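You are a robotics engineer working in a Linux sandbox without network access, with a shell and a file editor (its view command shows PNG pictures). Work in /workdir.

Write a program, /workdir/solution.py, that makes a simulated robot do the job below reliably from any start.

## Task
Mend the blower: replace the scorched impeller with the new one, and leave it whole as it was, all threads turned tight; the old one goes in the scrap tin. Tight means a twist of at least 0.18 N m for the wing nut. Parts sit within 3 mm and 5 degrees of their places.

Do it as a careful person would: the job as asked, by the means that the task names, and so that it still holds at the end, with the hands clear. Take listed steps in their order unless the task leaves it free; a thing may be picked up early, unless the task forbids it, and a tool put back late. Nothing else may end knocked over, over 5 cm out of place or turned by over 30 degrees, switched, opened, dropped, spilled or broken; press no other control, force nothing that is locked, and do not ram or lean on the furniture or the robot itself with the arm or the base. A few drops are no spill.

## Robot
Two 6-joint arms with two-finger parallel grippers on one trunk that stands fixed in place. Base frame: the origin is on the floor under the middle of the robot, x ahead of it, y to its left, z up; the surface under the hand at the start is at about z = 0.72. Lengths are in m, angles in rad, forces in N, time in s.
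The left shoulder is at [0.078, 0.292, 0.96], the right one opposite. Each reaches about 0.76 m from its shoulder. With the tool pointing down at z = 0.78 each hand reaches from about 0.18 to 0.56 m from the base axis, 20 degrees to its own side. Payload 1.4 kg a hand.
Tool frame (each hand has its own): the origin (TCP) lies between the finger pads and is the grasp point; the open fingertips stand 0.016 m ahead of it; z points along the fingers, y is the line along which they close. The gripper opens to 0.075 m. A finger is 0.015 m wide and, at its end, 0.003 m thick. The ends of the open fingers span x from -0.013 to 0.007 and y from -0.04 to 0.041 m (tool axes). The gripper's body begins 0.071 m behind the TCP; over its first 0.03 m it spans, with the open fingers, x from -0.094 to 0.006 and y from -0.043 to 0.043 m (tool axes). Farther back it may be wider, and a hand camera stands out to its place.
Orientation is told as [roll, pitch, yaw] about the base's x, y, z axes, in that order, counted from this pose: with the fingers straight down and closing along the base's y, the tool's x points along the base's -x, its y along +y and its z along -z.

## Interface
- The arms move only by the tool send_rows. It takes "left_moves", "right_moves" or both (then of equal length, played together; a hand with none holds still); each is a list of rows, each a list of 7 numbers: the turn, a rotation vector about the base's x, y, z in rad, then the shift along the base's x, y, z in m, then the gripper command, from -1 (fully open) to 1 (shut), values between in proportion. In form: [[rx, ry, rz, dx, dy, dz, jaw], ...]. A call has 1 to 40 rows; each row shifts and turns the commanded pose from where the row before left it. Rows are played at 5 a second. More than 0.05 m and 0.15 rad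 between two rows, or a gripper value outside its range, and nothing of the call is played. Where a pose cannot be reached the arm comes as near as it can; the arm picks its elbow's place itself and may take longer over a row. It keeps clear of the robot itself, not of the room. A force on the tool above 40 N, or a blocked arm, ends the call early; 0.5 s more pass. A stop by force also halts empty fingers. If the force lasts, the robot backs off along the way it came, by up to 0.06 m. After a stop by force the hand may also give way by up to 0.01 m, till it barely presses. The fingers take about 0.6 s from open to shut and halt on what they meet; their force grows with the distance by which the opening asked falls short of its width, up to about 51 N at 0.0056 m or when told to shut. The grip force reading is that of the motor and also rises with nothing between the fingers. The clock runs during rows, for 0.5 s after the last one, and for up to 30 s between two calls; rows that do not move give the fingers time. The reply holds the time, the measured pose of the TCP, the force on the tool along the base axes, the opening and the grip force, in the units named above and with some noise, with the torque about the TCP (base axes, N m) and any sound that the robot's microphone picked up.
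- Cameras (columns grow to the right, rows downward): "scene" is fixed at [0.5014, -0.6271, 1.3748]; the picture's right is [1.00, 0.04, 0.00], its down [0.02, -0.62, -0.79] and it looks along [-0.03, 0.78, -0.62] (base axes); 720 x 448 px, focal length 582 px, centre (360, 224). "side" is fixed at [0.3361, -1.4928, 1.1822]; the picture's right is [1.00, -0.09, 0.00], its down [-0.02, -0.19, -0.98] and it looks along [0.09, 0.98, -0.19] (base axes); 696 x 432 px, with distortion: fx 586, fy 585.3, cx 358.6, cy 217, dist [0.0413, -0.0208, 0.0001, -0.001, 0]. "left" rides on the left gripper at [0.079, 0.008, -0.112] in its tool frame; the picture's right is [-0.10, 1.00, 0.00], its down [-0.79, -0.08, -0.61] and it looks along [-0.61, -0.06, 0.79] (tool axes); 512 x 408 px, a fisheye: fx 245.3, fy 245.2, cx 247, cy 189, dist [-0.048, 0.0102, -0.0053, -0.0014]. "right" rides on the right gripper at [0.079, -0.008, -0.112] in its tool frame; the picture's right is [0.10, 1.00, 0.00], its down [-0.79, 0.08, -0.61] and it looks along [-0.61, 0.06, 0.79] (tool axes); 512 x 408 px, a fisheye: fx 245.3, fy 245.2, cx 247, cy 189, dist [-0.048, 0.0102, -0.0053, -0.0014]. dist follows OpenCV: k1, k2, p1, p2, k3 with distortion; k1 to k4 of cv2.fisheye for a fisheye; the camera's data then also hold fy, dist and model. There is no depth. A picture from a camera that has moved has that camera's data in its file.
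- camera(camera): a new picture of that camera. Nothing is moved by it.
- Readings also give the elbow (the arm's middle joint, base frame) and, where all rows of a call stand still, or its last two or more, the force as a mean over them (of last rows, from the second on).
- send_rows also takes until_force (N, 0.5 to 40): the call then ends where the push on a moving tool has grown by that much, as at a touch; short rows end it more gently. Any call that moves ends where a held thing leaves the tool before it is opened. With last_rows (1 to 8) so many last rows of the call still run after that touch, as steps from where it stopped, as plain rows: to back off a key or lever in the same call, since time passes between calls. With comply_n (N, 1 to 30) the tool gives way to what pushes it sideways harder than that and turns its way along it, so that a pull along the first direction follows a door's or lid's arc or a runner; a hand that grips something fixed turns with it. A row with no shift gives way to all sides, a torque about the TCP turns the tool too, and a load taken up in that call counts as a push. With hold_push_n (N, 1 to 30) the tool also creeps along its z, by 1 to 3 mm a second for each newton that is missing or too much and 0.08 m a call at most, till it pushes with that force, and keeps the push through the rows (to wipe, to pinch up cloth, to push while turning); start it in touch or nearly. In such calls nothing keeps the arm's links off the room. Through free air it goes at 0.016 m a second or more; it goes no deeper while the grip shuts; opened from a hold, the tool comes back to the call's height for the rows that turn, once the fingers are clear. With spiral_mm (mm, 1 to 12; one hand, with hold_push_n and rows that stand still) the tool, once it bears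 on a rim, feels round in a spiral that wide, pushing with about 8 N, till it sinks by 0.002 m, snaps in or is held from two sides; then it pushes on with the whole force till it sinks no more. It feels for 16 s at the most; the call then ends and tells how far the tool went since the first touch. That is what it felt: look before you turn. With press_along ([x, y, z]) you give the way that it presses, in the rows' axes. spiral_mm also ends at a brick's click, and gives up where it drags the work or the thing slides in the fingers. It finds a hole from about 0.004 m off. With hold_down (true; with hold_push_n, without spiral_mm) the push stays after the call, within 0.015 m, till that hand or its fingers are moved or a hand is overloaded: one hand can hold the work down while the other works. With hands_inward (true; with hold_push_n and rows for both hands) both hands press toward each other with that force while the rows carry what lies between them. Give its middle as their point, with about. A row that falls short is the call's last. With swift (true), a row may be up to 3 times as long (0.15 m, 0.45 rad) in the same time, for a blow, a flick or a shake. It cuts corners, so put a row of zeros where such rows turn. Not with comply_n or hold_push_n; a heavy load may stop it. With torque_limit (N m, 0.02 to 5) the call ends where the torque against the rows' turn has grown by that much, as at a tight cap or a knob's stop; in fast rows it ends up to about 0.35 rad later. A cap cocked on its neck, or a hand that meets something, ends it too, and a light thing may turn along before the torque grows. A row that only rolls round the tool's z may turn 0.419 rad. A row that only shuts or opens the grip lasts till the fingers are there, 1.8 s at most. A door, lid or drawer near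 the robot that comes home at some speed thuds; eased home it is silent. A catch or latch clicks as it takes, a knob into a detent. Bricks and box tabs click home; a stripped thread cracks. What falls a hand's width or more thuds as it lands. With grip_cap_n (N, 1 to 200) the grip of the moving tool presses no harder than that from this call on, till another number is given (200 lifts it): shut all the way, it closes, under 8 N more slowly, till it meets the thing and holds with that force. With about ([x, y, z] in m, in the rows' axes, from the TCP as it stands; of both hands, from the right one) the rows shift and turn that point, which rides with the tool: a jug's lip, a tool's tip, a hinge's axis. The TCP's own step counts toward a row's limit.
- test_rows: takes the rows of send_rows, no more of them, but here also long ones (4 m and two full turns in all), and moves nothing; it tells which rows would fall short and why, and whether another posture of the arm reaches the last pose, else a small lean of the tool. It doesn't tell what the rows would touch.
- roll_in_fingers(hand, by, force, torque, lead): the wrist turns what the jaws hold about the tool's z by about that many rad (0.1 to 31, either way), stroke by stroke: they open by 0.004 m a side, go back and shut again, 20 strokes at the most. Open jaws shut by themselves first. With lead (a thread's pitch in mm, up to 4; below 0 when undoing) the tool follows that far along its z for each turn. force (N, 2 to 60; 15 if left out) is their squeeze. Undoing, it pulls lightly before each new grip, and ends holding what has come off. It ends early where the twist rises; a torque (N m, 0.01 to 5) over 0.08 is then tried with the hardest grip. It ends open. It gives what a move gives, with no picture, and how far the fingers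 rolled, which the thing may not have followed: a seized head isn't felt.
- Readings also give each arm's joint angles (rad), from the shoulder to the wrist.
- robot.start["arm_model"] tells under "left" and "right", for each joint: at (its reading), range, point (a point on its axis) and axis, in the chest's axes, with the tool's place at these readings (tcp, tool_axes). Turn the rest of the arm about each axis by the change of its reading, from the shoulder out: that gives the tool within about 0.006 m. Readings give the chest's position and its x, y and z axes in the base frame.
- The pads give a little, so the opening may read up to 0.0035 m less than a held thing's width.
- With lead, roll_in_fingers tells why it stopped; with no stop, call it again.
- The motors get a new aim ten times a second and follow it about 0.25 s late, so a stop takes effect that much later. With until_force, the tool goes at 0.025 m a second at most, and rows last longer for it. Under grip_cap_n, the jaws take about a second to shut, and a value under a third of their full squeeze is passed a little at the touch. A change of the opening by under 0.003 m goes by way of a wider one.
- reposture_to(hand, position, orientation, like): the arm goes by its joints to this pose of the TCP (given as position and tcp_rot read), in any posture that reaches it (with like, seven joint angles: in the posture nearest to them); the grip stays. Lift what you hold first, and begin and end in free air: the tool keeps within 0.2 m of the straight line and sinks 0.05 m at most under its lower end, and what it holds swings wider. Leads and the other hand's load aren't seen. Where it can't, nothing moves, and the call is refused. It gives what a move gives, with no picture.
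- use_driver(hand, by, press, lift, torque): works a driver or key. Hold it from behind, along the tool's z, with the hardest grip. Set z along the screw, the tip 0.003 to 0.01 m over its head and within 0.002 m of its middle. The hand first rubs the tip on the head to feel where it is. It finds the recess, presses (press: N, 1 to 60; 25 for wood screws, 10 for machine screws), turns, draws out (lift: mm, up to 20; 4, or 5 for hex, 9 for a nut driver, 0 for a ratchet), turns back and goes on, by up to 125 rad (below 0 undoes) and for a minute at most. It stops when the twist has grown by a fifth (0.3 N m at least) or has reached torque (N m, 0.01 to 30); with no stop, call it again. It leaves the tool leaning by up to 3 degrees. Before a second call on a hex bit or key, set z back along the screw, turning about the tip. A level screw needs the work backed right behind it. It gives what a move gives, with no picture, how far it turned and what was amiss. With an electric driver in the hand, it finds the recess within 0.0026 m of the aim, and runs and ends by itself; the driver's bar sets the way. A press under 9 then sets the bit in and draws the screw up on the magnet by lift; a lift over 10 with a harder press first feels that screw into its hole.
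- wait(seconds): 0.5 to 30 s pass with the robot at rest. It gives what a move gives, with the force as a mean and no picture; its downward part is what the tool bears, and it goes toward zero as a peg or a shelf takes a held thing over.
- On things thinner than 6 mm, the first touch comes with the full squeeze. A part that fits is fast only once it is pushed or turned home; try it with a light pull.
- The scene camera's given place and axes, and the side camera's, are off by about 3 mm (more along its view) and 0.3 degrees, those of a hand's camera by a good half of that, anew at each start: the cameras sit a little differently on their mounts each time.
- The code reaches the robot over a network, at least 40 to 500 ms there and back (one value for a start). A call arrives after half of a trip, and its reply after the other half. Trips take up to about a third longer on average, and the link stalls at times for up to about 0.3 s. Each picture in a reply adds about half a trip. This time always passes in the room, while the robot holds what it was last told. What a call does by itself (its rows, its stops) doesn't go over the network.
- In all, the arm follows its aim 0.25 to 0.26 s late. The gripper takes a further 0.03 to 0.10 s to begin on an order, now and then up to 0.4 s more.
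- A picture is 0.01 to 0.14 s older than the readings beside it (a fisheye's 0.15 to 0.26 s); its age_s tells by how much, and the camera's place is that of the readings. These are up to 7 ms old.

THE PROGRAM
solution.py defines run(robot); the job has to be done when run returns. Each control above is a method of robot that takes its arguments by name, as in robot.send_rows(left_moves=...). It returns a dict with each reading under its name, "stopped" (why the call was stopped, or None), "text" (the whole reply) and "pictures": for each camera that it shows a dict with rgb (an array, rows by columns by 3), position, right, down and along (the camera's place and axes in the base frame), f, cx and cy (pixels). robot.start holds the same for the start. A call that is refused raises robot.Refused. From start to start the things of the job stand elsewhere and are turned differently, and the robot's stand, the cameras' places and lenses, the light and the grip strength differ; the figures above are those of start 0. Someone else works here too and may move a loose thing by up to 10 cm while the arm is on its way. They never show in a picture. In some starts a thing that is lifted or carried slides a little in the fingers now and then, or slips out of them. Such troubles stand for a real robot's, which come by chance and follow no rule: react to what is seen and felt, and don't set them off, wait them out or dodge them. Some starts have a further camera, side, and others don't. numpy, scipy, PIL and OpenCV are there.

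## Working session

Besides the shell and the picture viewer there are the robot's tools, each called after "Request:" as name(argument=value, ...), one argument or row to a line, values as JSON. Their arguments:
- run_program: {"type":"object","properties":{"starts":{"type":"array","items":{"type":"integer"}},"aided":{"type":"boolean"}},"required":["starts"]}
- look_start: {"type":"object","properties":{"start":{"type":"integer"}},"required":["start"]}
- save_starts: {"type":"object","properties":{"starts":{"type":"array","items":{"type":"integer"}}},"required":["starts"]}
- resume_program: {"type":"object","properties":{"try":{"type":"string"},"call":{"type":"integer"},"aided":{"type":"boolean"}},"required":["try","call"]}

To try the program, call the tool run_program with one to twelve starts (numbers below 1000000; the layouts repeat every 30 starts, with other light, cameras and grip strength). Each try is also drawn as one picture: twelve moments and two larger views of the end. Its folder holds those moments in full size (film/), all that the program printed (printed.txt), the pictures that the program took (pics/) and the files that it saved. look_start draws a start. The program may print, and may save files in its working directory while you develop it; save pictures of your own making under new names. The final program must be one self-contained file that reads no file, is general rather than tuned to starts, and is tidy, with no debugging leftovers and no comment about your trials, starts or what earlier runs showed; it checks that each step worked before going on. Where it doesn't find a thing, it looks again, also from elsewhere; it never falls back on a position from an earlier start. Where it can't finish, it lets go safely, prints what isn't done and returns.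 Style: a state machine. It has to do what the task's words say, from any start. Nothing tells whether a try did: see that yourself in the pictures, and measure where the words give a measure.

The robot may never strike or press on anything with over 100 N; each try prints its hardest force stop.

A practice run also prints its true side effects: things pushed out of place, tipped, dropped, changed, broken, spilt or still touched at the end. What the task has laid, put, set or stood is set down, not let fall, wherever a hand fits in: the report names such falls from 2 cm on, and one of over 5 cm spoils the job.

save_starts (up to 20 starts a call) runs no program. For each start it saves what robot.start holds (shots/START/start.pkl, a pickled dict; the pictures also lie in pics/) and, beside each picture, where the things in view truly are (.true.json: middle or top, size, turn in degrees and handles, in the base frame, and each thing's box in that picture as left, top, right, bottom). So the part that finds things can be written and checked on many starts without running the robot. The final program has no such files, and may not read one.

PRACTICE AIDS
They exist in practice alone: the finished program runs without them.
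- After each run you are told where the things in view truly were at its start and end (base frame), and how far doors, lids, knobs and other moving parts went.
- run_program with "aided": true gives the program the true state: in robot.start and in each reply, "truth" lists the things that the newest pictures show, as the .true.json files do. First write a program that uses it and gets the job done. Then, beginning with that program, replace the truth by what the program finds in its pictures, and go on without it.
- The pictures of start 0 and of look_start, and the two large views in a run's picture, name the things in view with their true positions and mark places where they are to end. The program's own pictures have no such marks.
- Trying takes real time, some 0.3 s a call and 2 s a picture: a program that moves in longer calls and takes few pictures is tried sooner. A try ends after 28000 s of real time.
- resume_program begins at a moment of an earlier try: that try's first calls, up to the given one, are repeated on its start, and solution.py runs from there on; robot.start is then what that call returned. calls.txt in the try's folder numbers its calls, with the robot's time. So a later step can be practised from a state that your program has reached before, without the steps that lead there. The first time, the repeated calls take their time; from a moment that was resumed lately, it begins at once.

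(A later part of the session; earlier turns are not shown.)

Request:
run_program(
  starts=[161,191,221,126,123,125,120,122,133,140],
  aided=true,
)

```text
start 161: the program ran to its end; ended at 2118 s after 1401 calls; force stops 0; side effects: none; picture: runs/033_start161/film.png
truly, at the start (base frame, m): blower body middle [0.558, 0.094, 0.762], turned -113.0 degrees; blue fan cover middle [0.54, 0.101, 0.799], turned -113.0 degrees; finger guard middle [0.54, 0.101, 0.804], turned -113.0 degrees; impeller middle [0.596, 0.321, 0.747], turned -126.0 degrees; wing nut middle [0.568, 0.167, 0.805], turned -113.0 degrees; wing nut middle [0.512, 0.035, 0.805], turned -113.0 degrees; scorched impeller middle [0.54, 0.101, 0.787], turned -113.0 degrees; scrap tin top [0.607, -0.147, 0.724], turned -84.0 degrees; take-away box right lid wing middle [0.402, -0.028, 0.611], turned to 0.0 degrees (shut 90.0, open 0.0); scrap tin middle [0.607, -0.147, 0.737], turned -84.0 degrees; sauce cup middle [0.42, -0.24, 0.632], turned -90.0 degrees; spares board middle [0.578, 0.369, 0.724], turned -120.0 degrees; mustard cup middle [0.505, -0.24, 0.632], turned -90.0 degrees; sauce board middle [0.505, -0.24, 0.614], turned -90.0 degrees; smoker lid middle [0.161, 0.949, 0.872], turned to -0.0 degrees (shut 0.0, open 102.0)
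truly, at the end (base frame, m): blower body middle [0.557, 0.094, 0.762], turned -113.0 degrees; blue fan cover middle [0.539, 0.101, 0.799], turned -113.0 degrees; finger guard middle [0.539, 0.101, 0.804], turned -113.0 degrees; impeller middle [0.54, 0.101, 0.787], turned -158.0 degrees; wing nut middle [0.568, 0.168, 0.806], turned -126.0 degrees; wing nut middle [0.512, 0.035, 0.806], turned 33.0 degrees; scorched impeller middle [0.603, -0.142, 0.743], turned 139.0 degrees; scrap tin top [0.607, -0.147, 0.724], turned -84.0 degrees; scrap tin middle [0.607, -0.147, 0.737], turned -84.0 degrees; take-away box right lid wing middle [0.402, -0.028, 0.611], turned to 0.0 degrees (shut 90.0, open 0.0); leaflet middle [0.812, 0.09, 0.853], turned -95.0 degrees; mustard cup middle [0.505, -0.24, 0.632], turned -90.0 degrees; spares board middle [0.578, 0.369, 0.724], turned -119.0 degrees; rub tin middle [0.59, -0.24, 0.629], turned -90.0 degrees; sauce cup middle [0.42, -0.24, 0.632], turned -90.0 degrees; sauce board middle [0.505, -0.24, 0.614], turned -90.0 degrees
truly, parts that move: take-away box right lid wing turns from 90 (shut) to 0 (open) degrees: 0 at the start, 0 to 0 on the way, 0 at the end; smoker lid turns from 0 (shut) to 102 (open) degrees: -0 at the start, -0 to -0 on the way, -0 at the end

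start 191: the program ran to its end; ended at 2165 s after 1464 calls; force stops 0; side effects: none; picture: runs/033_start191/film.png
truly, at the start (base frame, m): blower body middle [0.558, 0.094, 0.762], turned -113.0 degrees; blue fan cover middle [0.54, 0.101, 0.799], turned -113.0 degrees; finger guard middle [0.54, 0.101, 0.804], turned -113.0 degrees; impeller middle [0.596, 0.321, 0.747], turned -126.0 degrees; wing nut middle [0.568, 0.167, 0.805], turned -113.0 degrees; wing nut middle [0.512, 0.035, 0.805], turned -113.0 degrees; scorched impeller middle [0.54, 0.101, 0.787], turned -113.0 degrees; scrap tin top [0.607, -0.147, 0.724], turned -84.0 degrees; spares board middle [0.578, 0.369, 0.724], turned -120.0 degrees
truly, at the end (base frame, m): blower body middle [0.558, 0.094, 0.762], turned -113.0 degrees; blue fan cover middle [0.54, 0.101, 0.799], turned -113.0 degrees; finger guard middle [0.54, 0.101, 0.804], turned -113.0 degrees; impeller middle [0.54, 0.101, 0.787], turned -158.0 degrees; wing nut middle [0.568, 0.167, 0.806], turned -121.0 degrees; wing nut middle [0.512, 0.035, 0.806], turned 34.0 degrees; scorched impeller middle [0.609, -0.145, 0.743], turned 141.0 degrees; scrap tin top [0.608, -0.147, 0.724], turned -84.0 degrees; scrap tin middle [0.608, -0.147, 0.737], turned -84.0 degrees; leaflet middle [0.812, 0.09, 0.853], turned -95.0 degrees; spares board middle [0.578, 0.369, 0.724], turned -119.0 degrees
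truly, parts that move: smoker lid turns from 0 (shut) to 102 (open) degrees: -0 at the start, -0 to -0 on the way, -0 at the end

start 221: the program ran to its end; ended at 2140 s after 1270 calls; force stops 0; side effects: none; picture: runs/033_start221/film.png
truly, at the start (base frame, m): blower body middle [0.558, 0.094, 0.762], turned -113.0 degrees; blue fan cover middle [0.54, 0.101, 0.799], turned -113.0 degrees; finger guard middle [0.54, 0.101, 0.804], turned -113.0 degrees; impeller middle [0.596, 0.321, 0.747], turned -126.0 degrees; wing nut middle [0.568, 0.167, 0.805], turned -113.0 degrees; wing nut middle [0.512, 0.035, 0.805], turned -113.0 degrees; scorched impeller middle [0.54, 0.101, 0.787], turned -113.0 degrees; scrap tin top [0.607, -0.147, 0.724], turned -84.0 degrees; spares board middle [0.578, 0.369, 0.724], turned -120.0 degrees; scrap tin middle [0.607, -0.147, 0.737], turned -84.0 degrees
truly, at the end (base frame, m): blower body middle [0.557, 0.093, 0.762], turned -113.0 degrees; blue fan cover middle [0.54, 0.101, 0.799], turned -113.0 degrees; finger guard middle [0.54, 0.101, 0.804], turned -113.0 degrees; impeller middle [0.539, 0.101, 0.787], turned -158.0 degrees; wing nut middle [0.568, 0.167, 0.806], turned 50.0 degrees; wing nut middle [0.511, 0.035, 0.806], turned 33.0 degrees; scorched impeller middle [0.6, -0.138, 0.743], turned 140.0 degrees; scrap tin top [0.61, -0.149, 0.724], turned -84.0 degrees; scrap tin middle [0.61, -0.149, 0.737], turned -84.0 degrees; leaflet middle [0.812, 0.09, 0.853], turned -95.0 degrees; spares board middle [0.578, 0.369, 0.724], turned -120.0 degrees; sauce board middle [0.505, -0.24, 0.614], turned -90.0 degrees
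truly, parts that move: smoker lid turns from 0 (shut) to 102 (open) degrees: -0 at the start, -0 to -0 on the way, -0 at the end

start 126: the program ran to its end; ended at 1770 s after 971 calls; force stops 0; side effects: none; picture: runs/033_start126/film.png
truly, at the start (base frame, m): blower body middle [0.541, 0.115, 0.762], turned -110.0 degrees; blue fan cover middle [0.523, 0.122, 0.799], turned -110.0 degrees; finger guard middle [0.523, 0.122, 0.804], turned -110.0 degrees; impeller middle [0.621, 0.383, 0.747], turned 91.0 degrees; wing nut middle [0.547, 0.189, 0.805], turned -110.0 degrees; wing nut middle [0.499, 0.054, 0.805], turned -110.0 degrees; scorched impeller middle [0.523, 0.122, 0.787], turned -110.0 degrees; scrap tin top [0.612, -0.165, 0.724], turned -106.0 degrees; spares board middle [0.58, 0.341, 0.724], turned -87.0 degrees
truly, at the end (base frame, m): blower body middle [0.541, 0.114, 0.762], turned -110.0 degrees; blue fan cover middle [0.523, 0.12, 0.799], turned -109.0 degrees; finger guard middle [0.523, 0.121, 0.804], turned -109.0 degrees; impeller middle [0.523, 0.121, 0.787], turned 71.0 degrees; wing nut middle [0.547, 0.189, 0.806], turned 107.0 degrees; wing nut middle [0.499, 0.053, 0.806], turned -100.0 degrees; scorched impeller middle [0.607, -0.157, 0.743], turned 140.0 degrees; scrap tin top [0.614, -0.167, 0.724], turned -106.0 degrees; scrap tin middle [0.614, -0.167, 0.737], turned -106.0 degrees; spares board middle [0.58, 0.341, 0.724], turned -87.0 degrees; leaflet middle [0.833, 0.02, 0.853], turned -94.0 degrees
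truly, parts that move: smoker lid turns from 0 (shut) to 102 (open) degrees: -0 at the start, -0 to -0 on the way, -0 at the end

start 123: the program ran to its end; ended at 2083 s after 1289 calls; force stops 0; side effects: none; picture: runs/033_start123/film.png
truly, at the start (base frame, m): blower body middle [0.482, 0.189, 0.762], turned -14.0 degrees; blue fan cover middle [0.478, 0.171, 0.799], turned -14.0 degrees; finger guard middle [0.478, 0.171, 0.804], turned -14.0 degrees; impeller middle [0.35, 0.483, 0.747], turned 0.0 degrees; wing nut middle [0.408, 0.188, 0.805], turned -14.0 degrees; wing nut middle [0.548, 0.154, 0.805], turned -14.0 degrees; scorched impeller middle [0.478, 0.171, 0.787], turned -14.0 degrees; scrap tin top [0.74, 0.047, 0.724], turned -34.0 degrees; spares board middle [0.338, 0.405, 0.724], turned -62.0 degrees; take-away box right front ear middle [0.23, 0.254, 0.611], turned to -0.0 degrees (shut 90.0, open 0.0); take-away box right side middle [0.311, 0.172, 0.611], turned to 0.0 degrees (shut 90.0, open 0.0); take-away box right back ear middle [0.393, 0.091, 0.611], turned to 0.0 degrees (shut 90.0, open 0.0); serving board middle [0.198, 0.445, 0.615], turned -45.0 degrees; take-away box right lid wing middle [0.481, 0.017, 0.611], turned to 0.0 degrees (shut 90.0, open 0.0); leaflet middle [0.648, 0.454, 0.853], turned -48.0 degrees
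truly, at the end (base frame, m): blower body middle [0.482, 0.19, 0.762], turned -13.0 degrees; blue fan cover middle [0.477, 0.172, 0.799], turned -13.0 degrees; finger guard middle [0.477, 0.171, 0.804], turned -13.0 degrees; impeller middle [0.478, 0.172, 0.787], turned -58.0 degrees; wing nut middle [0.408, 0.188, 0.806], turned -85.0 degrees; wing nut middle [0.548, 0.155, 0.806], turned -167.0 degrees; scorched impeller middle [0.735, 0.052, 0.743], turned -110.0 degrees; scrap tin top [0.743, 0.046, 0.724], turned -34.0 degrees; scrap tin middle [0.743, 0.046, 0.737], turned -34.0 degrees; take-away box right lid wing middle [0.481, 0.017, 0.611], turned to 0.0 degrees (shut 90.0, open 0.0); take-away box right back ear middle [0.393, 0.091, 0.611], turned to 0.0 degrees (shut 90.0, open 0.0); leaflet middle [0.648, 0.454, 0.853], turned -48.0 degrees; take-away box right side middle [0.311, 0.172, 0.611], turned to 0.0 degrees (shut 90.0, open 0.0); rub tin middle [0.764, 0.0, 0.629], turned -45.0 degrees; spares board middle [0.338, 0.405, 0.724], turned -62.0 degrees; sauce board middle [0.704, -0.06, 0.614], turned -45.0 degrees
truly, parts that move: take-away box right front ear turns from 90 (shut) to 0 (open) degrees: -0 at the start, -0 to -0 on the way, -0 at the end; take-away box right side turns from 90 (shut) to 0 (open) degrees: 0 at the start, 0 to 0 on the way, 0 at the end; take-away box right back ear turns from 90 (shut) to 0 (open) degrees: 0 at the start, 0 to 0 on the way, 0 at the end; take-away box right lid wing turns from 90 (shut) to 0 (open) degrees: 0 at the start, 0 to 0 on the way, 0 at the end

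start 125: the program ran to its end; ended at 1801 s after 1139 calls; force stops 0; side effects: none; picture: runs/033_start125/film.png
truly, at the start (base frame, m): blower body middle [0.502, 0.207, 0.762], turned -19.0 degrees; blue fan cover middle [0.496, 0.189, 0.799], turned -19.0 degrees; finger guard middle [0.496, 0.189, 0.804], turned -19.0 degrees; impeller middle [0.323, 0.476, 0.747], turned -164.0 degrees; wing nut middle [0.427, 0.212, 0.805], turned -19.0 degrees; wing nut middle [0.564, 0.166, 0.805], turned -19.0 degrees; scorched impeller middle [0.496, 0.189, 0.787], turned -19.0 degrees; scrap tin top [0.728, 0.041, 0.724], turned -46.0 degrees; spares board middle [0.311, 0.43, 0.724], turned -45.0 degrees; leaflet middle [0.641, 0.445, 0.853], turned -35.0 degrees
truly, at the end (base frame, m): blower body middle [0.502, 0.207, 0.762], turned -19.0 degrees; blue fan cover middle [0.496, 0.189, 0.799], turned -19.0 degrees; finger guard middle [0.496, 0.189, 0.804], turned -19.0 degrees; impeller middle [0.496, 0.189, 0.787], turned 161.0 degrees; wing nut middle [0.427, 0.212, 0.806], turned -81.0 degrees; wing nut middle [0.564, 0.166, 0.806], turned 176.0 degrees; scorched impeller middle [0.721, 0.042, 0.743], turned -111.0 degrees; scrap tin top [0.728, 0.041, 0.724], turned -46.0 degrees; scrap tin middle [0.728, 0.041, 0.737], turned -46.0 degrees; leaflet middle [0.641, 0.445, 0.853], turned -35.0 degrees; take-away box right back ear middle [0.393, 0.091, 0.611], turned to 0.0 degrees (shut 90.0, open 0.0); rub tin middle [0.764, 0.0, 0.629], turned -45.0 degrees; take-away box right side middle [0.311, 0.172, 0.611], turned to 0.0 degrees (shut 90.0, open 0.0); sauce board middle [0.704, -0.06, 0.614], turned -45.0 degrees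; spares board middle [0.311, 0.43, 0.724], turned -45.0 degrees; take-away box right front ear middle [0.23, 0.254, 0.611], turned to -0.0 degrees (shut 90.0, open 0.0)
truly, parts that move: take-away box right back ear turns from 90 (shut) to 0 (open) degrees: 0 at the start, 0 to 0 on the way, 0 at the end; take-away box right side turns from 90 (shut) to 0 (open) degrees: 0 at the start, 0 to 0 on the way, 0 at the end; take-away box right front ear turns from 90 (shut) to 0 (open) degrees: -0 at the start, -0 to -0 on the way, -0 at the end

start 120: the program ran to its end; ended at 1726 s after 1127 calls; force stops 0; side effects: none; picture: runs/033_start120/film.png
truly, at the start (base frame, m): blower body middle [0.477, 0.083, 0.762], turned -47.0 degrees; blue fan cover middle [0.464, 0.07, 0.799], turned -47.0 degrees; finger guard middle [0.464, 0.07, 0.804], turned -47.0 degrees; impeller middle [0.323, 0.318, 0.747], turned -131.0 degrees; wing nut middle [0.414, 0.122, 0.805], turned -47.0 degrees; wing nut middle [0.513, 0.017, 0.805], turned -47.0 degrees; scorched impeller middle [0.464, 0.07, 0.787], turned -47.0 degrees; scrap tin top [0.69, -0.074, 0.724], turned -48.0 degrees; spares board middle [0.328, 0.264, 0.724], turned -59.0 degrees; leaflet middle [0.643, 0.324, 0.853], turned -52.0 degrees; take-away box right back ear middle [0.357, -0.015, 0.611], turned to 0.0 degrees (shut 90.0, open 0.0); take-away box right side middle [0.276, 0.066, 0.611], turned to 0.0 degrees (shut 90.0, open 0.0); take-away box right front ear middle [0.195, 0.148, 0.611], turned to -0.0 degrees (shut 90.0, open 0.0); take-away box right lid wing middle [0.446, -0.089, 0.611], turned to 0.0 degrees (shut 90.0, open 0.0)
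truly, at the end (base frame, m): blower body middle [0.478, 0.082, 0.762], turned -47.0 degrees; blue fan cover middle [0.464, 0.069, 0.799], turned -47.0 degrees; finger guard middle [0.464, 0.069, 0.804], turned -47.0 degrees; impeller middle [0.464, 0.069, 0.787], turned 178.0 degrees; wing nut middle [0.414, 0.121, 0.806], turned -97.0 degrees; wing nut middle [0.513, 0.017, 0.806], turned -146.0 degrees; scorched impeller middle [0.683, -0.065, 0.743], turned -121.0 degrees; scrap tin top [0.694, -0.076, 0.724], turned -48.0 degrees; scrap tin middle [0.694, -0.076, 0.737], turned -48.0 degrees; take-away box right lid wing middle [0.446, -0.089, 0.611], turned to 0.0 degrees (shut 90.0, open 0.0); take-away box right back ear middle [0.357, -0.015, 0.611], turned to 0.0 degrees (shut 90.0, open 0.0); leaflet middle [0.643, 0.324, 0.853], turned -52.0 degrees; spares board middle [0.328, 0.264, 0.724], turned -59.0 degrees; take-away box right side middle [0.276, 0.066, 0.611], turned to 0.0 degrees (shut 90.0, open 0.0); sauce board middle [0.668, -0.166, 0.614], turned -45.0 degrees; take-away box right front ear middle [0.195, 0.148, 0.611], turned to -0.0 degrees (shut 90.0, open 0.0)
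truly, parts that move: take-away box right back ear turns from 90 (shut) to 0 (open) degrees: 0 at the start, 0 to 0 on the way, 0 at the end; take-away box right side turns from 90 (shut) to 0 (open) degrees: 0 at the start, 0 to 0 on the way, 0 at the end; take-away box right front ear turns from 90 (shut) to 0 (open) degrees: -0 at the start, -0 to -0 on the way, -0 at the end; take-away box right lid wing turns from 90 (shut) to 0 (open) degrees: 0 at the start, 0 to 0 on the way, 0 at the end

start 122: the program ran to its end; ended at 1693 s after 929 calls; force stops 0; side effects: none; picture: runs/033_start122/film.png
truly, at the start (base frame, m): blower body middle [0.376, 0.108, 0.762], turned -51.0 degrees; blue fan cover middle [0.361, 0.096, 0.799], turned -51.0 degrees; finger guard middle [0.361, 0.096, 0.804], turned -51.0 degrees; impeller middle [0.299, 0.378, 0.747], turned -97.0 degrees; wing nut middle [0.316, 0.152, 0.805], turned -51.0 degrees; wing nut middle [0.406, 0.04, 0.805], turned -51.0 degrees; scorched impeller middle [0.361, 0.096, 0.787], turned -51.0 degrees; scrap tin top [0.624, 0.031, 0.724], turned -49.0 degrees; spares board middle [0.242, 0.349, 0.724], turned -40.0 degrees; leaflet middle [0.647, 0.305, 0.853], turned -46.0 degrees; scrap tin middle [0.624, 0.031, 0.737], turned -49.0 degrees
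truly, at the end (base frame, m): blower body middle [0.376, 0.108, 0.762], turned -52.0 degrees; blue fan cover middle [0.36, 0.096, 0.799], turned -51.0 degrees; finger guard middle [0.36, 0.096, 0.804], turned -51.0 degrees; impeller middle [0.361, 0.096, 0.787], turned 128.0 degrees; wing nut middle [0.317, 0.152, 0.806], turned -97.0 degrees; wing nut middle [0.406, 0.04, 0.806], turned -108.0 degrees; scorched impeller middle [0.623, 0.034, 0.743], turned -115.0 degrees; scrap tin top [0.624, 0.031, 0.724], turned -49.0 degrees; scrap tin middle [0.624, 0.031, 0.737], turned -49.0 degrees; leaflet middle [0.647, 0.305, 0.853], turned -46.0 degrees; spares board middle [0.242, 0.349, 0.724], turned -40.0 degrees

start 133: the program ran to its end; ended at 1377 s after 865 calls; force stops 0; side effects: none; picture: runs/033_start133/film.png
truly, at the start (base frame, m): blower body middle [0.411, 0.036, 0.762], turned -31.0 degrees; blue fan cover middle [0.401, 0.019, 0.799], turned -31.0 degrees; finger guard middle [0.401, 0.019, 0.804], turned -31.0 degrees; impeller middle [0.326, 0.35, 0.745], turned 131.0 degrees; wing nut middle [0.34, 0.057, 0.805], turned -31.0 degrees; wing nut middle [0.463, -0.018, 0.805], turned -31.0 degrees; scorched impeller middle [0.401, 0.019, 0.787], turned -31.0 degrees; scrap tin top [0.684, -0.048, 0.724], turned -63.0 degrees; spares board middle [0.266, 0.296, 0.724], turned -21.0 degrees; leaflet middle [0.681, 0.232, 0.853], turned -46.0 degrees
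truly, at the end (base frame, m): blower body middle [0.412, 0.035, 0.762], turned -31.0 degrees; blue fan cover middle [0.403, 0.019, 0.799], turned -32.0 degrees; finger guard middle [0.402, 0.02, 0.804], turned -32.0 degrees; impeller middle [0.402, 0.019, 0.787], turned 103.0 degrees; wing nut middle [0.447, 0.124, 0.729], turned -11.0 degrees; wing nut middle [0.4, 0.214, 0.729], turned -20.0 degrees; scorched impeller middle [0.678, -0.041, 0.743], turned -119.0 degrees; scrap tin top [0.686, -0.049, 0.724], turned -63.0 degrees; spares board middle [0.266, 0.296, 0.724], turned -21.0 degrees

start 140: the program ran to its end; ended at 1464 s after 957 calls; force stops 0; side effects: none; picture: runs/033_start140/film.png
truly, at the start (base frame, m): blower body middle [0.429, 0.111, 0.762], turned -49.0 degrees; blue fan cover middle [0.415, 0.099, 0.799], turned -49.0 degrees; finger guard middle [0.415, 0.099, 0.804], turned -49.0 degrees; impeller middle [0.309, 0.372, 0.747], turned 50.0 degrees; wing nut middle [0.367, 0.153, 0.805], turned -49.0 degrees; wing nut middle [0.463, 0.045, 0.805], turned -49.0 degrees; scorched impeller middle [0.415, 0.099, 0.787], turned -49.0 degrees; scrap tin top [0.668, -0.04, 0.724], turned -42.0 degrees; spares board middle [0.268, 0.331, 0.724], turned -52.0 degrees; scrap tin middle [0.668, -0.04, 0.737], turned -42.0 degrees
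truly, at the end (base frame, m): blower body middle [0.429, 0.112, 0.762], turned -49.0 degrees; blue fan cover middle [0.414, 0.098, 0.799], turned -49.0 degrees; finger guard middle [0.415, 0.098, 0.804], turned -49.0 degrees; impeller middle [0.415, 0.099, 0.787], turned -3.0 degrees; wing nut middle [0.367, 0.153, 0.806], turned -97.0 degrees; wing nut middle [0.462, 0.045, 0.806], turned -104.0 degrees; scorched impeller middle [0.659, -0.034, 0.743], turned -119.0 degrees; scrap tin top [0.672, -0.042, 0.724], turned -42.0 degrees; scrap tin middle [0.672, -0.042, 0.737], turned -42.0 degrees; leaflet middle [0.74, 0.212, 0.853], turned -30.0 degrees; spares board middle [0.268, 0.331, 0.724], turned -52.0 degrees; sauce board middle [0.668, -0.166, 0.614], turned -45.0 degrees
```

```bash
cd /workdir; for s in 161 191 221 126 123 125 120 122 133 140; do echo == $s; grep -E 'AUDIT|Trouble|is tight|Not done' runs/033_start$s/out.txt | cut -c1-190; done
```

```text
== 161
[98 158] AUDIT first (0.805, 0) flip at 193 200 0:-0.02 6:-0.07 13:-0.11 20:-0.03 27:-0.02 34:-0.09 41:-0.04 41:-0.06 127:-0.06
Trouble: the fingers met something at the new impeller.
Trouble: the fingers met something at the new impeller.
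Trouble: the fingers met something at the new impeller.
The wing nut is tight, at a twist of 0.48 N m.
The wing nut is tight, at a twist of 0.48 N m.
[1326 2040] AUDIT end (0.805, 97) flip at 242 249 0:-0.02 1:-0.26 1:-0.18 1:-0.14 2:-0.23 9:-0.33 17:-0.25 24:-0.2 25:-0.01
[1399 2115] AUDIT end (0.805, -102) flip at 241 248 0:0.03 6:-0.2 11:-0.13 18:-0.13 25:-0.08 32:-0.09 38:-0.09 47:-0.1 47:-0.05
== 191
[106 163] AUDIT first (0.805, 0) flip at 193 200 0:-0.02 6:-0.1 13:-0.07 20:-0.06 27:-0.02 33:-0.08 41:-0.05 41:-0.03 127:-0.1
Trouble: the fingers met something at the new impeller.
Trouble: the fingers met something at the new impeller.
The wing nut is tight, at a twist of 0.50 N m.
The wing nut is tight, at a twist of 0.42 N m.
[1371 2069] AUDIT end (0.805, 104) flip at 242 248 0:0.02 6:-0.15 9:-0.17 16:-0.15 19:-0.13 20:-0.11 20:-0.11 20:0.05 26:-0.14
[1462 2161] AUDIT end (0.805, -101) flip at 241 248 0:0.03 0:-0.2 0:-0.14 1:-0.09 1:-0.35 8:-0.41 16:-0.24 23:-0.16 23:-0.02
== 221
[98 176] AUDIT first (0.805, 0) flip at 192 200 0:0.01 6:-0.09 13:-0.09 20:-0.09 27:-0.1 34:-0.04 41:-0.11 41:-0.01 127:-0.06
The wing nut is tight, at a twist of 0.47 N m.
The wing nut is tight, at a twist of 0.58 N m.
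[1186 2034] AUDIT end (0.805, -85) flip at 241 248 0:0.05 0:-0.27 0:-0.17 1:-0.19 3:-0.36 10:-0.33 17:-0.32 24:-0.25 25:-0.02
[1268 2135] AUDIT end (0.805, -109) flip at 248 255 0:0.02 6:-0.09 13:-0.12 19:-0.18 26:-0.15 33:-0.12 40:-0.07 55:-0.09 55:0.06
== 126
[94 167] AUDIT first (0.805, 0) flip at 193 200 0:0.03 7:-0.1 13:-0.04 20:-0.05 27:-0.02 33:-0.09 40:-0.08 170:-0.04 170:-0.02
The wing nut is tight, at a twist of 0.48 N m.
The wing nut is tight, at a twist of 0.59 N m.
[887 1662] AUDIT end (0.805, -30) flip at 240 246 0:0.04 0:-0.18 1:-0.1 1:-0.04 1:-0.31 8:-0.33 16:-0.26 16:0.02 20:-0.27
[969 1765] AUDIT end (0.805, 115) flip at 247 254 0:-0.03 3:-0.21 3:-0.15 3:-0.07 3:-0.2 8:-0.43 15:-0.33 23:-0.21 30:-0.15
== 123
[119 184] AUDIT first (0.805, 0) flip at 193 200 0:-0.01 7:-0.1 14:-0.03 21:-0.08 28:-0.03 35:-0.04 42:-0.06 42:0.02 132:-0.04
The wing nut is tight, at a twist of 0.48 N m.
The wing nut is tight, at a twist of 0.52 N m.
[1203 1985] AUDIT end (0.805, 34) flip at 248 254 0:0.04 1:-0.21 1:-0.13 1:-0.12 2:-0.39 9:-0.38 17:-0.26 24:-0.21 32:-0.21
[1287 2079] AUDIT end (0.805, -44) flip at 243 250 0:0.0 0:-0.27 1:-0.1 1:-0.13 1:-0.41 8:-0.4 15:-0.35 23:-0.19 30:-0.19
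== 125
[107 166] AUDIT first (0.805, 0) flip at 193 200 0:-0.02 7:-0.04 14:-0.1 20:-0.08 27:-0.06 34:-0.04 41:-0.06 49:-0.08 49:-0.07
The wing nut is tight, at a twist of 0.65 N m.
The wing nut is tight, at a twist of 0.62 N m.
[1051 1704] AUDIT end (0.805, 36) flip at 254 261 0:0.02 0:-0.19 0:-0.19 0:-0.08 0:-0.39 6:-0.53 14:-0.39 21:-0.33 29:-0.28
[1137 1797] AUDIT end (0.805, -54) flip at 243 249 0:0.02 4:-0.4 11:-0.36 12:0.01 12:-0.31 12:-0.17 13:-0.12 16:-0.24 23:-0.2
== 120
[106 161] AUDIT first (0.805, 0) flip at 193 200 0:0.0 7:-0.04 14:-0.09 21:-0.03 28:-0.05 34:-0.07 41:-0.05 59:-0.01 59:0.02
The wing nut is tight, at a twist of 0.52 N m.
The wing nut is tight, at a twist of 0.55 N m.
[1035 1630] AUDIT end (0.805, 56) flip at 247 254 0:0.04 0:-0.24 0:-0.09 0:-0.09 4:-0.12 11:-0.13 17:-0.24 24:-0.16 31:-0.16
[1125 1722] AUDIT end (0.805, 6) flip at 249 255 0:0.02 0:-0.18 0:-0.06 0:-0.1 0:-0.41 7:-0.47 14:-0.35 22:-0.3 29:-0.16
== 122
[93 166] AUDIT first (0.805, 0) flip at 193 199 0:-0.01 6:-0.08 13:-0.08 20:-0.1 27:-0.1 34:-0.08 41:-0.07 103:-0.04 104:0.0
The wing nut is tight, at a twist of 0.78 N m.
The wing nut is tight, at a twist of 0.52 N m.
[850 1589] AUDIT end (0.805, 34) flip at 273 280 0:0.02 0:-0.14 0:-0.06 0:-0.1 1:-0.5 5:-0.75 12:-0.57 19:-0.57 27:-0.52
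[927 1688] AUDIT end (0.805, 56) flip at 240 247 0:0.04 1:-0.2 1:-0.05 1:-0.03 1:-0.45 8:-0.39 15:-0.23 23:-0.18 23:0.0
== 133
[95 152] AUDIT first (0.805, 0) flip at 193 200 0:0.02 6:-0.12 13:-0.04 20:-0.07 27:0.01 33:-0.06 40:-0.09 40:-0.02 129:-0.03
Trouble: the wing nut was not felt where it was seen.
Trouble: the wing nut was not felt where it was seen.
Trouble: the wing nut was not felt where it was seen.
Trouble: the wing nut was not felt where it was seen.
Trouble: the wing nut was not felt where it was seen.
Trouble: the wing nut was not felt where it was seen.
Trouble: the wing nut was not felt where it was seen.
Not done: the wing nut is not on the blower.
Not done: the wing nut is not on the blower.
== 140
[103 147] AUDIT first (0.805, 0) flip at 193 200 1:0.0 7:-0.07 14:-0.08 21:-0.06 27:-0.07 34:-0.04 41:-0.03 106:-0.03 105:-0.06
The wing nut is tight, at a twist of 0.62 N m.
The wing nut is tight, at a twist of 0.61 N m.
[875 1384] AUDIT end (0.805, 58) flip at 247 254 0:0.0 0:-0.16 0:-0.13 0:-0.09 2:-0.45 8:-0.36 16:-0.41 23:-0.24 30:-0.21
[955 1460] AUDIT end (0.805, 52) flip at 246 253 0:-0.04 1:-0.14 1:-0.12 1:-0.05 2:-0.27 8:-0.31 15:-0.29 22:-0.26 30:-0.2
```

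```bash
cd /workdir; grep -n "TAKE wing nut on the blower" runs/033_start133/out.txt | head -2; awk '/TAKE wing nut on the blower/{f=1} f' runs/033_start133/out.txt | head -70 | cut -c1-200; grep -E "feel|spot" runs/033_start133/out.txt; grep -B8 -A3 'CHECK wing nut on the table' runs/033_start133/out.txt | cut -c1-200
```

```text
253:[657 1022] TAKE wing nut on the blower 2
262:[686 1071] TAKE wing nut on the blower 2
[657 1022] TAKE wing nut on the blower 2
[660 1030]    find wing nut loose 1.6 true [  31.5 -163.1    0. ] yaw -161 tilt 0 err [ 5.  -0.8 -2. ] 2deg slant 0.0
[662 1032]    find wing nut loose 52.8 true [  15.5 -113.2    0. ] yaw -160 tilt 0 err [ 3.2 -0.9 -2. ] -4deg slant 0.0
[664 1036]    find wing nut loose 1.6 true [  15.5 -113.2    0. ] yaw -160 tilt 0 err [ 2.9  0.7 -2. ] 1deg slant 0.0
[666 1038]    find wing nut loose 0.7 true [  15.5 -113.2    0. ] yaw -160 tilt 0 err [ 3.   1.4 -2. ] 1deg slant 0.0
[672 1046]    met 30.4 miss [-0.8  0.3 13.1] F [-4.5, 2.2, 10.5]
Trouble: the wing nut was not felt where it was seen.
[672 1046] RECOVER wing nut on the blower 2
[674 1050] LOOK_AGAIN wing nut on the blower 2
[686 1071] TAKE wing nut on the blower 2
[689 1078]    find wing nut loose 3.4 true [  15.5 -113.2    0. ] yaw -160 tilt 0 err [ 3.6  0.9 -1.1] -2deg slant 0.0
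[691 1080]    find wing nut loose 0.6 true [  15.5 -113.2    0. ] yaw -160 tilt 0 err [ 3.9  0.4 -1.1] -2deg slant 0.0
[697 1088]    met 29.2 miss [ 0.3 -1.1 11.2] F [-4.3, 2.4, 9.5]
Trouble: the wing nut was not felt where it was seen.
[697 1088] RECOVER wing nut on the blower 2
[699 1092] LOOK_AGAIN wing nut on the blower 2
[711 1113] TAKE wing nut on the blower 2
[714 1119]    find wing nut loose 4.6 true [  15.5 -113.2    0. ] yaw -160 tilt 0 err [ 4.1  2.5 -1.2] 1deg slant 0.0
[716 1121]    find wing nut loose 0.5 true [  15.5 -113.2    0. ] yaw -160 tilt 0 err [ 3.7  2.2 -1.2] 1deg slant 0.0
[722 1130]    met 29.2 miss [-0.1  0.7 12.8] F [-6.6, 3.8, 10.7]
Trouble: the wing nut was not felt where it was seen.
[722 1130] RECOVER wing nut on the blower 2
[724 1133] CALIBRATE wing nut on the blower 2
[738 1160]    see 0.7522109336073293 239 318 chi 4 tip [ 33.8   2.4 199.9] corr [12.2  3.   2.1]
[740 1163]    see 0.7611806432077707 184 242 chi 6 tip [ 21.6  -0.3 160.7] corr [2.4 2.2 0.2]
[742 1166]    see 0.5715765806666592 130 228 chi 6 tip [ 20.2  -5.8 129.8] corr [ 0.9 -2.8 -0.1]
[754 1189]    met 3.3 miss [-0.   0.8 10.1] F [1.9, -0.7, 10.5]
[755 1189]    feel corr [-0.4  0.  -2.1] seat [ 0.8  1.3  1.6 -0.9  2.3 -0.9]
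[756 1191] SURVEY wing nut on the blower 2
[758 1195]    see 0.5450381982978897 219 402 chi 5 tip [206.4 -79.6 276.1] corr [0.5 3.1 1.4]
[760 1197]    see 0.5608720889208428 205 367 chi 6 tip [212.6   3.7 271.4] corr [ 1.3 -2.  -2.4]
[772 1220]    spot fan cover [360. 460.] -62
[772 1220]    spot finger guard [330. 660.] -37
[772 1220] TAKE wing nut on the blower 2
[775 1226]    find wing nut loose 6.0 true [  15.5 -113.2    0. ] yaw -160 tilt 0 err [ 3.4  0.3 -0.4] 1deg slant 0.0
[777 1228]    find wing nut loose 0.8 true [  15.5 -113.2    0. ] yaw -160 tilt 0 err [ 3.6  1.  -0.4] 1deg slant 0.0
[783 1236]    met 19.9 miss [-4.7  2.1 10.7] F [-5.5, 3.1, 9.1]
Trouble: the wing nut was not felt where it was seen.
[783 1236] RECOVER wing nut on the blower 2
[785 1240] LOOK_AGAIN wing nut on the blower 2
[797 1261] TAKE wing nut on the blower 2
[800 1268]    find wing nut loose 3.9 true [  15.5 -113.2    0. ] yaw -160 tilt 0 err [ 3.3  2.1 -0.5] 1deg slant 0.0
[802 1270]    find wing nut loose 1.1 true [  15.5 -113.2    0. ] yaw -160 tilt 0 err [ 4.3  2.6 -0.5] 1deg slant 0.0
[808 1278]    met 28.2 miss [ 1.1 -0.5 12.6] F [-2.0, 2.2, 11.2]
Trouble: the wing nut was not felt where it was seen.
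[808 1278] RECOVER wing nut on the blower 2
[810 1282] LOOK_AGAIN wing nut on the blower 2
[822 1303] TAKE wing nut on the blower 2
[825 1310]    find wing nut loose 4.8 true [  15.5 -113.2    0. ] yaw -160 tilt 0 err [ 4.4  2.3 -0.5] 1deg slant 0.0
[827 1312]    find wing nut loose 0.5 true [  15.5 -113.2    0. ] yaw -160 tilt 0 err [ 4.2  2.7 -0.5] -2deg slant 0.0
[833 1320]    met 15.9 miss [-5.   2.5 10.4] F [-3.8, 4.0, 9.6]
Trouble: the wing nut was not felt where it was seen.
[833 1320] RECOVER wing nut on the blower 2
[835 1324] LOOK_AGAIN wing nut on the blower 2
[847 1345] TAKE wing nut on the blower 2
[850 1351]    find wing nut loose 4.9 true [  15.5 -113.2    0. ] yaw -160 tilt 0 err [ 4.3  1.7 -0.5] -2deg slant 0.0
[852 1353]    find wing nut loose 0.6 true [  15.5 -113.2    0. ] yaw -160 tilt 0 err [ 4.6  1.2 -0.5] 1deg slant 0.0
[862 1369]    met 11.6 miss [-9.7  0.9 16.1] F [-9.1, 4.7, 13.6]
Trouble: the wing nut was not felt where it was seen.
[862 1369] GIVE_UP wing nut on the blower 2
Not done: the wing nut is not on the blower.
Not done: the wing nut is not on the blower.
[864 1373] FINISH wing nut on the blower 2
[865 1376] END cpu 78
[32 57]    feel corr [-0.3  0.  -1.8] seat [-1.5  2.1  2.7 -1.4  1.8 -1.9]
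[49 88]    spot fan cover [340. 510.] -53
[49 88]    spot finger guard [320. 680.] -34
[49 88]    spot wing nut [470. 170.] -18
[49 88]    spot wing nut [410. 210.] -14
[755 1189]    feel corr [-0.4  0.  -2.1] seat [ 0.8  1.3  1.6 -0.9  2.3 -0.9]
[772 1220]    spot fan cover [360. 460.] -62
[772 1220]    spot finger guard [330. 660.] -37
[286 429]    grip 0.0132 39.1 miss [-1.3  0.5  1.2] tipB [-70.6   0.3  84.1]
[286 429]    NUT 0.811 -57
[287 431]    turn 90 False z 81.8 Mz -0.02 miss [-2.2 -0.8  0.9] w 0.0132 trim 0.0 M [-0.08, -0.1] F [2.5, -1.4, 2.1] tip [-70.6   1.9  84.1] yawB 39
[288 433]    free True
[290 435]    held wing nut grip pt [-0.7  0.  16.8] ytilt -0.1 true [-72.7   0.6 114. ] yaw -147 tilt 0 err [-0.9 -1.  -0. ] 6deg slant 0.3
[290 435] DELIVER wing nut on the table 10
[292 438]    held wing nut grip pt [-0.7  0.  16.8] ytilt -0.1 true [ 104.4 -165.9   40. ] yaw -169 tilt 0 err [ 1.6  0.4 -0.8] 7deg slant 0.1
[298 449]    met -1.1 miss [0.7 0.3 8.9] F [-2.7, 0.3, 10.8]
[301 453] CHECK wing nut on the table 10
[302 453]    find wing nut loose 1.4 true [ 102.1 -166.1    0. ] yaw -169 tilt 0 err [ 1.6 -0.5 -1.4] -1deg slant 0.0
[302 453] STEP_DONE wing nut on the table 10
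Done: the wing nut is on the table.
--
[443 678]    grip 0.0132 39.1 miss [0.3 0.8 4.9] tipB [72.1 -0.9 87.8]
[443 678]    NUT 0.811 -95
[444 682]    turn 180 False z 82.0 Mz -0.04 miss [-2.8 -3.   5.5] w 0.0132 trim 0.0 M [-0.03, -0.02] F [-1.3, 1.6, 1.5] tip [72.9  4.3 88.8] yawB 82
[445 683]    free True
[447 685]    held wing nut grip pt [-1.4 -0.  21.7] ytilt 0.4 true [ 70.5  -0.8 111. ] yaw -94 tilt 1 err [0.4 0.4 1.1] -4deg slant 0.2
[447 685] DELIVER wing nut on the table 9
[449 690]    held wing nut grip pt [-1.4 -0.  21.7] ytilt 0.4 true [  31.8 -161.7   40. ] yaw -162 tilt 1 err [ 3.2 -0.3 -1. ] -3deg slant 0.2
[455 700]    met -1.2 miss [-1.6  1.2  8.8] F [-2.6, 1.0, 7.3]
[458 705] CHECK wing nut on the table 9
[459 705]    find wing nut loose 0.7 true [  31.5 -163.1    0. ] yaw -161 tilt 0 err [ 3.9  0.4 -1.9] 2deg slant 0.0
[459 705] STEP_DONE wing nut on the table 9
Done: the wing nut is on the table.
```

```bash
cd /workdir; cat src/f_eyes.py
```

```text
# ---------------------------------------------------------------- keeping track of the things

TILTS = [(0, 0, 0), (0.02, 0, 0), (0.015, 0, 0.3), (0.015, 0, -0.3), (0.015, 0.35, 0), (0.015, -0.35, 0)]


def agreed(fitters, pose, spread):
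    """Fits a pose to one picture after the other; returns its support, how many pictures show it, and the pose."""
    support = views = 0
    for fitter in fitters:
        fit = fitter.fit(inv(fitter.picture.pose) @ pose, spread, 10, 0.05)
        if fit.good > max(15, 0.3 * fit.seen):
            pose, views = fitter.picture.pose @ fit.pose, views + (fit.good > 0.36 * fit.seen)
            spread = np.linalg.inv(np.linalg.inv(spread) + fit.information) + doubt(0.02, 0.02, 0.003, 0.003)
        support += fit.good ** 2 / fit.seen
    return support, views, pose


class Eyes:
    """Finds and follows the things with the working hand's camera."""

    def __init__(self, arm):
        self.arm, self.calibration = arm, arm.calibration
        self.blower, self.tin, self.table = make_blower(), make_tin(), None
        self.nuts, self.guard, self.cover = [make_nut(1), make_nut(-1)], make_guard(), make_cover()
        self.old = make_impeller('scorched impeller', 'brown', 'any', None)
        self.new = make_impeller('new impeller', 'orange', 'orange', 0.018)
        self.new.state, self.new.pose = 'loose', None
        self.parts = [self.cover, self.guard, *self.nuts, self.old, self.new]
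        self.aside, self.shunned = -0.17, []

    def held(self):
        return next((part for part in self.parts if part.state == 'held'), None)

    def where(self, thing):
        """A thing's pose in the base frame."""
        if thing.state == 'fitted':
            return self.blower.pose @ thing.pose
        return self.arm.camera() @ thing.pose if thing.state == 'held' else thing.pose

    def set_height(self, part, height):
        """Moves a part along the line of sight to the height at which it was felt."""
        pose, camera = self.where(part), self.arm.camera()
        ray = (pose - camera)[:3, 3]
        pose = shift(*ray * (height - pose[2, 3]) / ray[2]) @ pose
        part.pose = inv(camera) @ pose if part.state == 'held' else pose

    def look(self):
        """A picture; a part in the hand is measured in it and then masked."""
        picture, part = self.arm.look(), self.held()
        if part and part not in self.nuts:
            self.follow(picture, part)
        for shape in part.shapes if part else ():
            picture.hide(carry(part.pose, shape.corners))
        return picture

    def follow(self, picture, part):
        """Measures a part in the hand, where it may have sunk and turned."""
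        spread = doubt(0.01 if part.may_tilt else 0.003, 0.04, 0.0006, 0.003)
        across = inv(self.calibration.seat @ part.pose)[:3, 1]
        spread[3:, 3:] += np.outer(across, across) * 0.0015 ** 2
        fitter, weight = EdgeFit(picture, part.shapes), np.linalg.inv(spread)
        fit = fitter.refine(part.pose, part.pose, weight)
        if fit.good < 0.6 * fit.seen:
            slides = product(np.linspace(0, 0.012, 4), np.linspace(-0.14, 0.14, 5))
            slid = max((fitter.refine(part.pose @ flat(0, 0, -drop, yaw), part.pose, weight) for drop, yaw in slides),
                       key=lambda fit: fit.good)
            fit = slid if slid.good > 1.15 * fit.good else fit
        if fit.good > max(20, 0.3 * fit.seen):
            part.pose = fit.pose

    def fitter(self, picture, thing):
        """An edge fit for a thing; the blower's takes in the parts that are on it."""
        shapes = list(thing.shapes)
        for part in self.parts if thing is self.blower else ():
            if part.state == 'fitted':
                shapes += [Placed(part.pose, shape, mute=part is not self.cover) for shape in part.shapes]
            elif part is self.cover and part.state == 'loose' and apart(part.pose, self.calibration.blower) < 0.1:
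                shapes += [Placed(part.home, shape, mute=True) for shape in part.shapes]
        return EdgeFit(picture, shapes)

    def see_blower(self, picture=None, reach=30):
        """Corrects the arm's calibration by a view of the blower; returns how well it was seen, 0 if not at all."""
        picture = picture or self.look()
        seen = self.calibration.observe(self.fitter(picture, self.blower), reach)
        picture.pose, self.blower.pose = self.arm.camera(), self.calibration.blower
        return seen

    def hover(self, point, height, roll=0.0, lean=0.2):
        pose = hand_at([*point[:2], TABLE + height], self.arm.bearing(point) + roll, lean)
        return self.arm.nearest(shift(*-0.02 * towards(self.arm.bearing(point))) @ pose)

    def travel(self, goal):
        """Goes as near to a goal as the arm reaches, over the things on the table and round the leaflet."""
        part, table, goal = self.held(), self.table, self.arm.nearest(goal)
        height, here = TRAVEL + (part.grip.height if part else 0), self.arm.pose()
        if table and apart(here, goal) > 0.15:
            way = here[:3, 3] + np.linspace(0.25, 0.75, 5)[:, None] * (goal - here)[:3, 3]
            room = table.headroom(way)
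            if room.min() < 0.13:
                point = way[room.argmin()] - (0.15 - room.min()) * towards(heading(table.leaflet.pose) + np.pi / 2)
                turn = self.arm.bearing(point) - self.arm.bearing(goal[:3, 3])
                via = turned(frame(goal[:3, :3], [*point[:2], height + 0.016]), point, turn)
                self.arm.travel(self.arm.nearest(via), height)
        self.arm.travel(goal, height)

    def views_of(self, thing):
        """Pictures of the place where a thing is taken to be, from those sides where the hand has room."""
        for roll in (0, -0.9, 0.9):
            pose = self.hover(thing.pose[:3, 3], 0.15, roll)
            if self.table.leaflet.distance(self.table.leaflet.pose, carry(pose, HAND)).min() > 0.02:
                self.travel(pose)
                yield self.look()

    def sweep(self):
        """Pictures of the whole table from above, from other places than the last time."""
        pictures = []
        for bearing in np.radians([-25, -45, -5, 15, 40, 65]) + self.aside:
            point = self.arm.base + 0.25 * towards(bearing) + (TABLE + 0.275) * UP
            self.arm.travel(hand_at(point, bearing, 0.28 - 0.12 * bearing), point[2] - 0.01)
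            pictures.append(self.look())
            if self.blower.pose is not None and abs(self.arm.bearing(self.blower.pose[:3, 3]) - bearing) < 0.6:
                self.see_blower(pictures[-1])
        self.aside = 0 if self.aside else -0.17
        return pictures

    def confirm(self, picture, thing, pose):
        """A thing's pose by its edges, from a rough one, and the share of them that bears it out."""
        spread = doubt(0.08 if thing.may_tilt else 0.003, 0.1, 0.005, 0.004)
        starts = [pose]
        if thing is self.tin:
            spread, starts = doubt(0.01, 0.1, 0.01, 0.001), [pose, pose @ flat(0, 0, 0, np.pi / 2)]
        elif thing is self.blower:
            spread = doubt(0.03, 0.1, 0.015, 0.015)
        fitter = self.fitter(picture, thing)
        fits = [fitter.fit(inv(picture.pose) @ start, spread, 10, 0.05) for start in starts]
        return max(((fit.good / fit.seen * (fit.good > 15), picture.pose @ fit.pose) for fit in fits), key=first)

    def sightings(self, picture, thing, middle, reach):
        """Poses of a thing near a middle that its colour and its edges bear out, as (score, pose)."""
        found, alone = [], thing in self.nuts and reach > 0.03
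        for score, pose in search(picture, thing, middle, reach, alone):
            if thing in self.nuts:
                clear = all(other.distance(other.pose, pose[:3, 3]) > 0.004
                            for other in self.parts if other is not thing and other.state == 'loose')
                if score > 0.42 + 0.12 * alone and clear:
                    found.append((score, pose))
            elif score > 0.4:
                borne, pose = self.confirm(picture, thing, pose)
                if borne > 0.33:
                    found.append((score * borne, pose))
        return sorted(found, key=first, reverse=True)

    def in_range(self, thing, point):
        return norm((point - self.arm.base)[:2]) < (0.88 if thing is self.tin else 0.7)

    def patches(self, pictures, thing, middles):
        """Pairs of a picture and a middle that it shows; without middles, these cover the table."""
        middles = middles or [middle for middle in level_grid([0.45, 0.2, TABLE], 0.44, 0.22).reshape(-1, 3)
                              if middle[0] > 0.1 and self.in_range(thing, middle)]
        return [(picture, np.array(middle)) for picture, middle in product(pictures, middles)
                if picture.from_above(level_grid(middle, 0.1, 0.05))[1].any()]

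    def candidates(self, pictures, thing, middles=None):
        """Where the thing may stand, near the middles or else anywhere on the table, the likeliest first."""
        found = [sighting for picture, middle in self.patches(pictures, thing, middles)
                 for sighting in self.sightings(picture, thing, middle, 0.12)]
        poses = [pose for _, pose in sorted(found, key=first, reverse=True) if self.in_range(thing, pose[:3, 3])]
        return [pose for i, pose in enumerate(poses) if all(apart(pose, other) > 0.05 for other in poses[:i])]

    def landings(self, pictures, part, middles=None):
        """Like `candidates`, for a part that may have fallen and lie tilted; several views must agree."""
        fitters, guesses = {picture: EdgeFit(picture, part.shapes) for picture in pictures}, []
        rough = [(score, pose, picture) for picture, middle in self.patches(pictures, part, middles)
                 for score, pose in search(picture, part, middle, 0.15) if self.in_range(part, pose[:3, 3])]
        for (_, pose, picture), (rise, *tilt) in product(sorted(rough, key=first, reverse=True)[:10], TILTS):
            ray = (pose - picture.pose)[:3, 3]
            start = shift(*ray * rise / ray[2]) @ pose @ frame(rot([*tilt, 0]), 0)
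            guesses.append(agreed([fitters[picture]], start, doubt(0.15, 0.1, 0.008, 0.012)) + (picture,))
        found = []
        for _, _, pose, picture in sorted(guesses, key=first, reverse=True)[:6]:
            others = [fitter for fitter in fitters.values() if fitter.picture is not picture]
            found.append(agreed([fitters[picture]] + others, pose, doubt(0.08, 0.05, 0.005, 0.01)))
        return [pose for _, views, pose in sorted(found, key=first, reverse=True) if views > 1]

    def find_blower(self):
        """Finds the blower and calibrates the arm by views of it from several sides."""
        before, self.blower.pose, calibration = self.blower.pose, None, self.calibration
        for pose in self.candidates(self.sweep(), self.blower)[:3]:
            pose = pose if before is None else self.blower.same_way(pose, before)
            known, seen = (calibration.origin, calibration.state.copy(), calibration.spread.copy()), []
            calibration.place_blower(flat(*pose[:2, 3], TABLE, heading(pose)), 0.02, 0.1)
            for view in ((0.2, 0, 0.1), (0.16, 0, 0.3), (0.13, -1.3, 0.2), (0.13, 1.3, 0.2), (0.12, 0, 0)):
                self.arm.travel(self.hover(calibration.blower[:3, 3], *view), TABLE + (0.12 if seen else 0.26))
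                seen.append(self.see_blower(reach=60 if len(seen) < 2 else 30))
                if not any(seen):
                    break
            if np.mean(seen[-3:]) > 0.48:
                return
            calibration.origin, calibration.state, calibration.spread = known
        self.blower.pose = before
        raise Trouble('the blower was not found')

    def find(self, thing):
        """Measures a thing from where the hand is; returns how far it is from where it was taken to be."""
        before, picture = self.where(thing), self.look()
        if thing.state == 'fitted':
            self.see_blower(picture)
            return apart(self.where(thing), before)
        middle = np.r_[before[:2, 3], TABLE] if thing is self.tin else before[:3, 3]
        if thing in self.nuts:
            found = self.sightings(picture, thing, middle, 0.012) or self.sightings(picture, thing, middle, 0.13)
        else:
            borne, pose = self.confirm(picture, thing, before)
            found = [(0.7 * borne, pose)] if borne > 0.33 else []
            for reach in (0.02, 0.13) if borne < 0.62 else ():
                found += self.sightings(picture, thing, middle, reach)
        if not found:
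            raise Trouble(f'the {thing.name} is not where it was')
        return self.note(thing, max(found, key=first)[1])

    def note(self, thing, pose):
        """Keeps a loose thing's new pose; returns how far it has moved."""
        moved, thing.pose = apart(thing.pose, pose), thing.same_way(pose, thing.pose)
        if moved > 0.025:
            for part in self.parts:
                part.spot = None
        return moved

    def seek(self, thing, pictures):
        """Looks for a loose thing about its last place, on the blower too, and then all over the table."""
        middles = [[*thing.pose[:2, 3], TABLE]]
        if thing is not self.tin and apart(thing.pose, self.blower.pose) < 0.2:
            middles.append(carry(self.blower.pose, (thing.home[2, 3] + 0.003) * UP))
        places = self.landings if thing.may_tilt else self.candidates
        found = places(pictures + list(self.views_of(thing)), thing, middles) or places(self.sweep(), thing)
        if not found:
            raise Trouble(f'the {thing.name} was not found')
        self.note(thing, found[0])

    def in_tin(self, part):
        return part.state == 'loose' and self.tin.distance(self.tin.pose, [*part.pose[:2, 3], TABLE]) < 0.001

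    def in_place(self, part):
        """Whether a part that has just been let go is seen level in its place on the blower."""
        home = self.blower.pose @ part.home
        self.find(part)
        self.set_height(part, home[2, 3])
        return apart(part.pose, home) < 0.004 and slant(part.pose) < 0.07

    def survey(self):
        """Maps the table, finds the tin and the new impeller, and chooses a place for each part that comes off."""
        pictures = self.sweep()
        for roll in (-1.3, 1.3):
            self.arm.travel(self.hover(self.blower.pose[:3, 3], 0.24, roll, 0.1), TABLE + 0.24)
            pictures.append(self.look())
            self.see_blower(pictures[-1])
        self.table = Table(pictures, self.blower)
        for thing in (self.tin, self.new):
            if thing.pose is None:
                thing.pose = next(iter(self.candidates(pictures, thing)), None)
            if thing.pose is None:
                raise Trouble(f'the {thing.name} was not found')
        for part in self.parts:
            part.spot = None
        for part in (self.cover, self.guard, *self.nuts):
            if part.state == 'fitted':
                self.spot_for(part)

    def spot_for(self, part):
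        """The place on the table that is kept for a part."""
        if part.spot is None:
            others = [other for other in self.parts if other is not part]
            taken = [(other, other.pose) for other in [*others, self.tin, self.blower] if other.state == 'loose']
            taken += [(other, other.spot) for other in others if other.spot is not None]
            part.spot = self.table.spot_for(part, self.arm.base, taken + self.shunned)
        return part.spot
```

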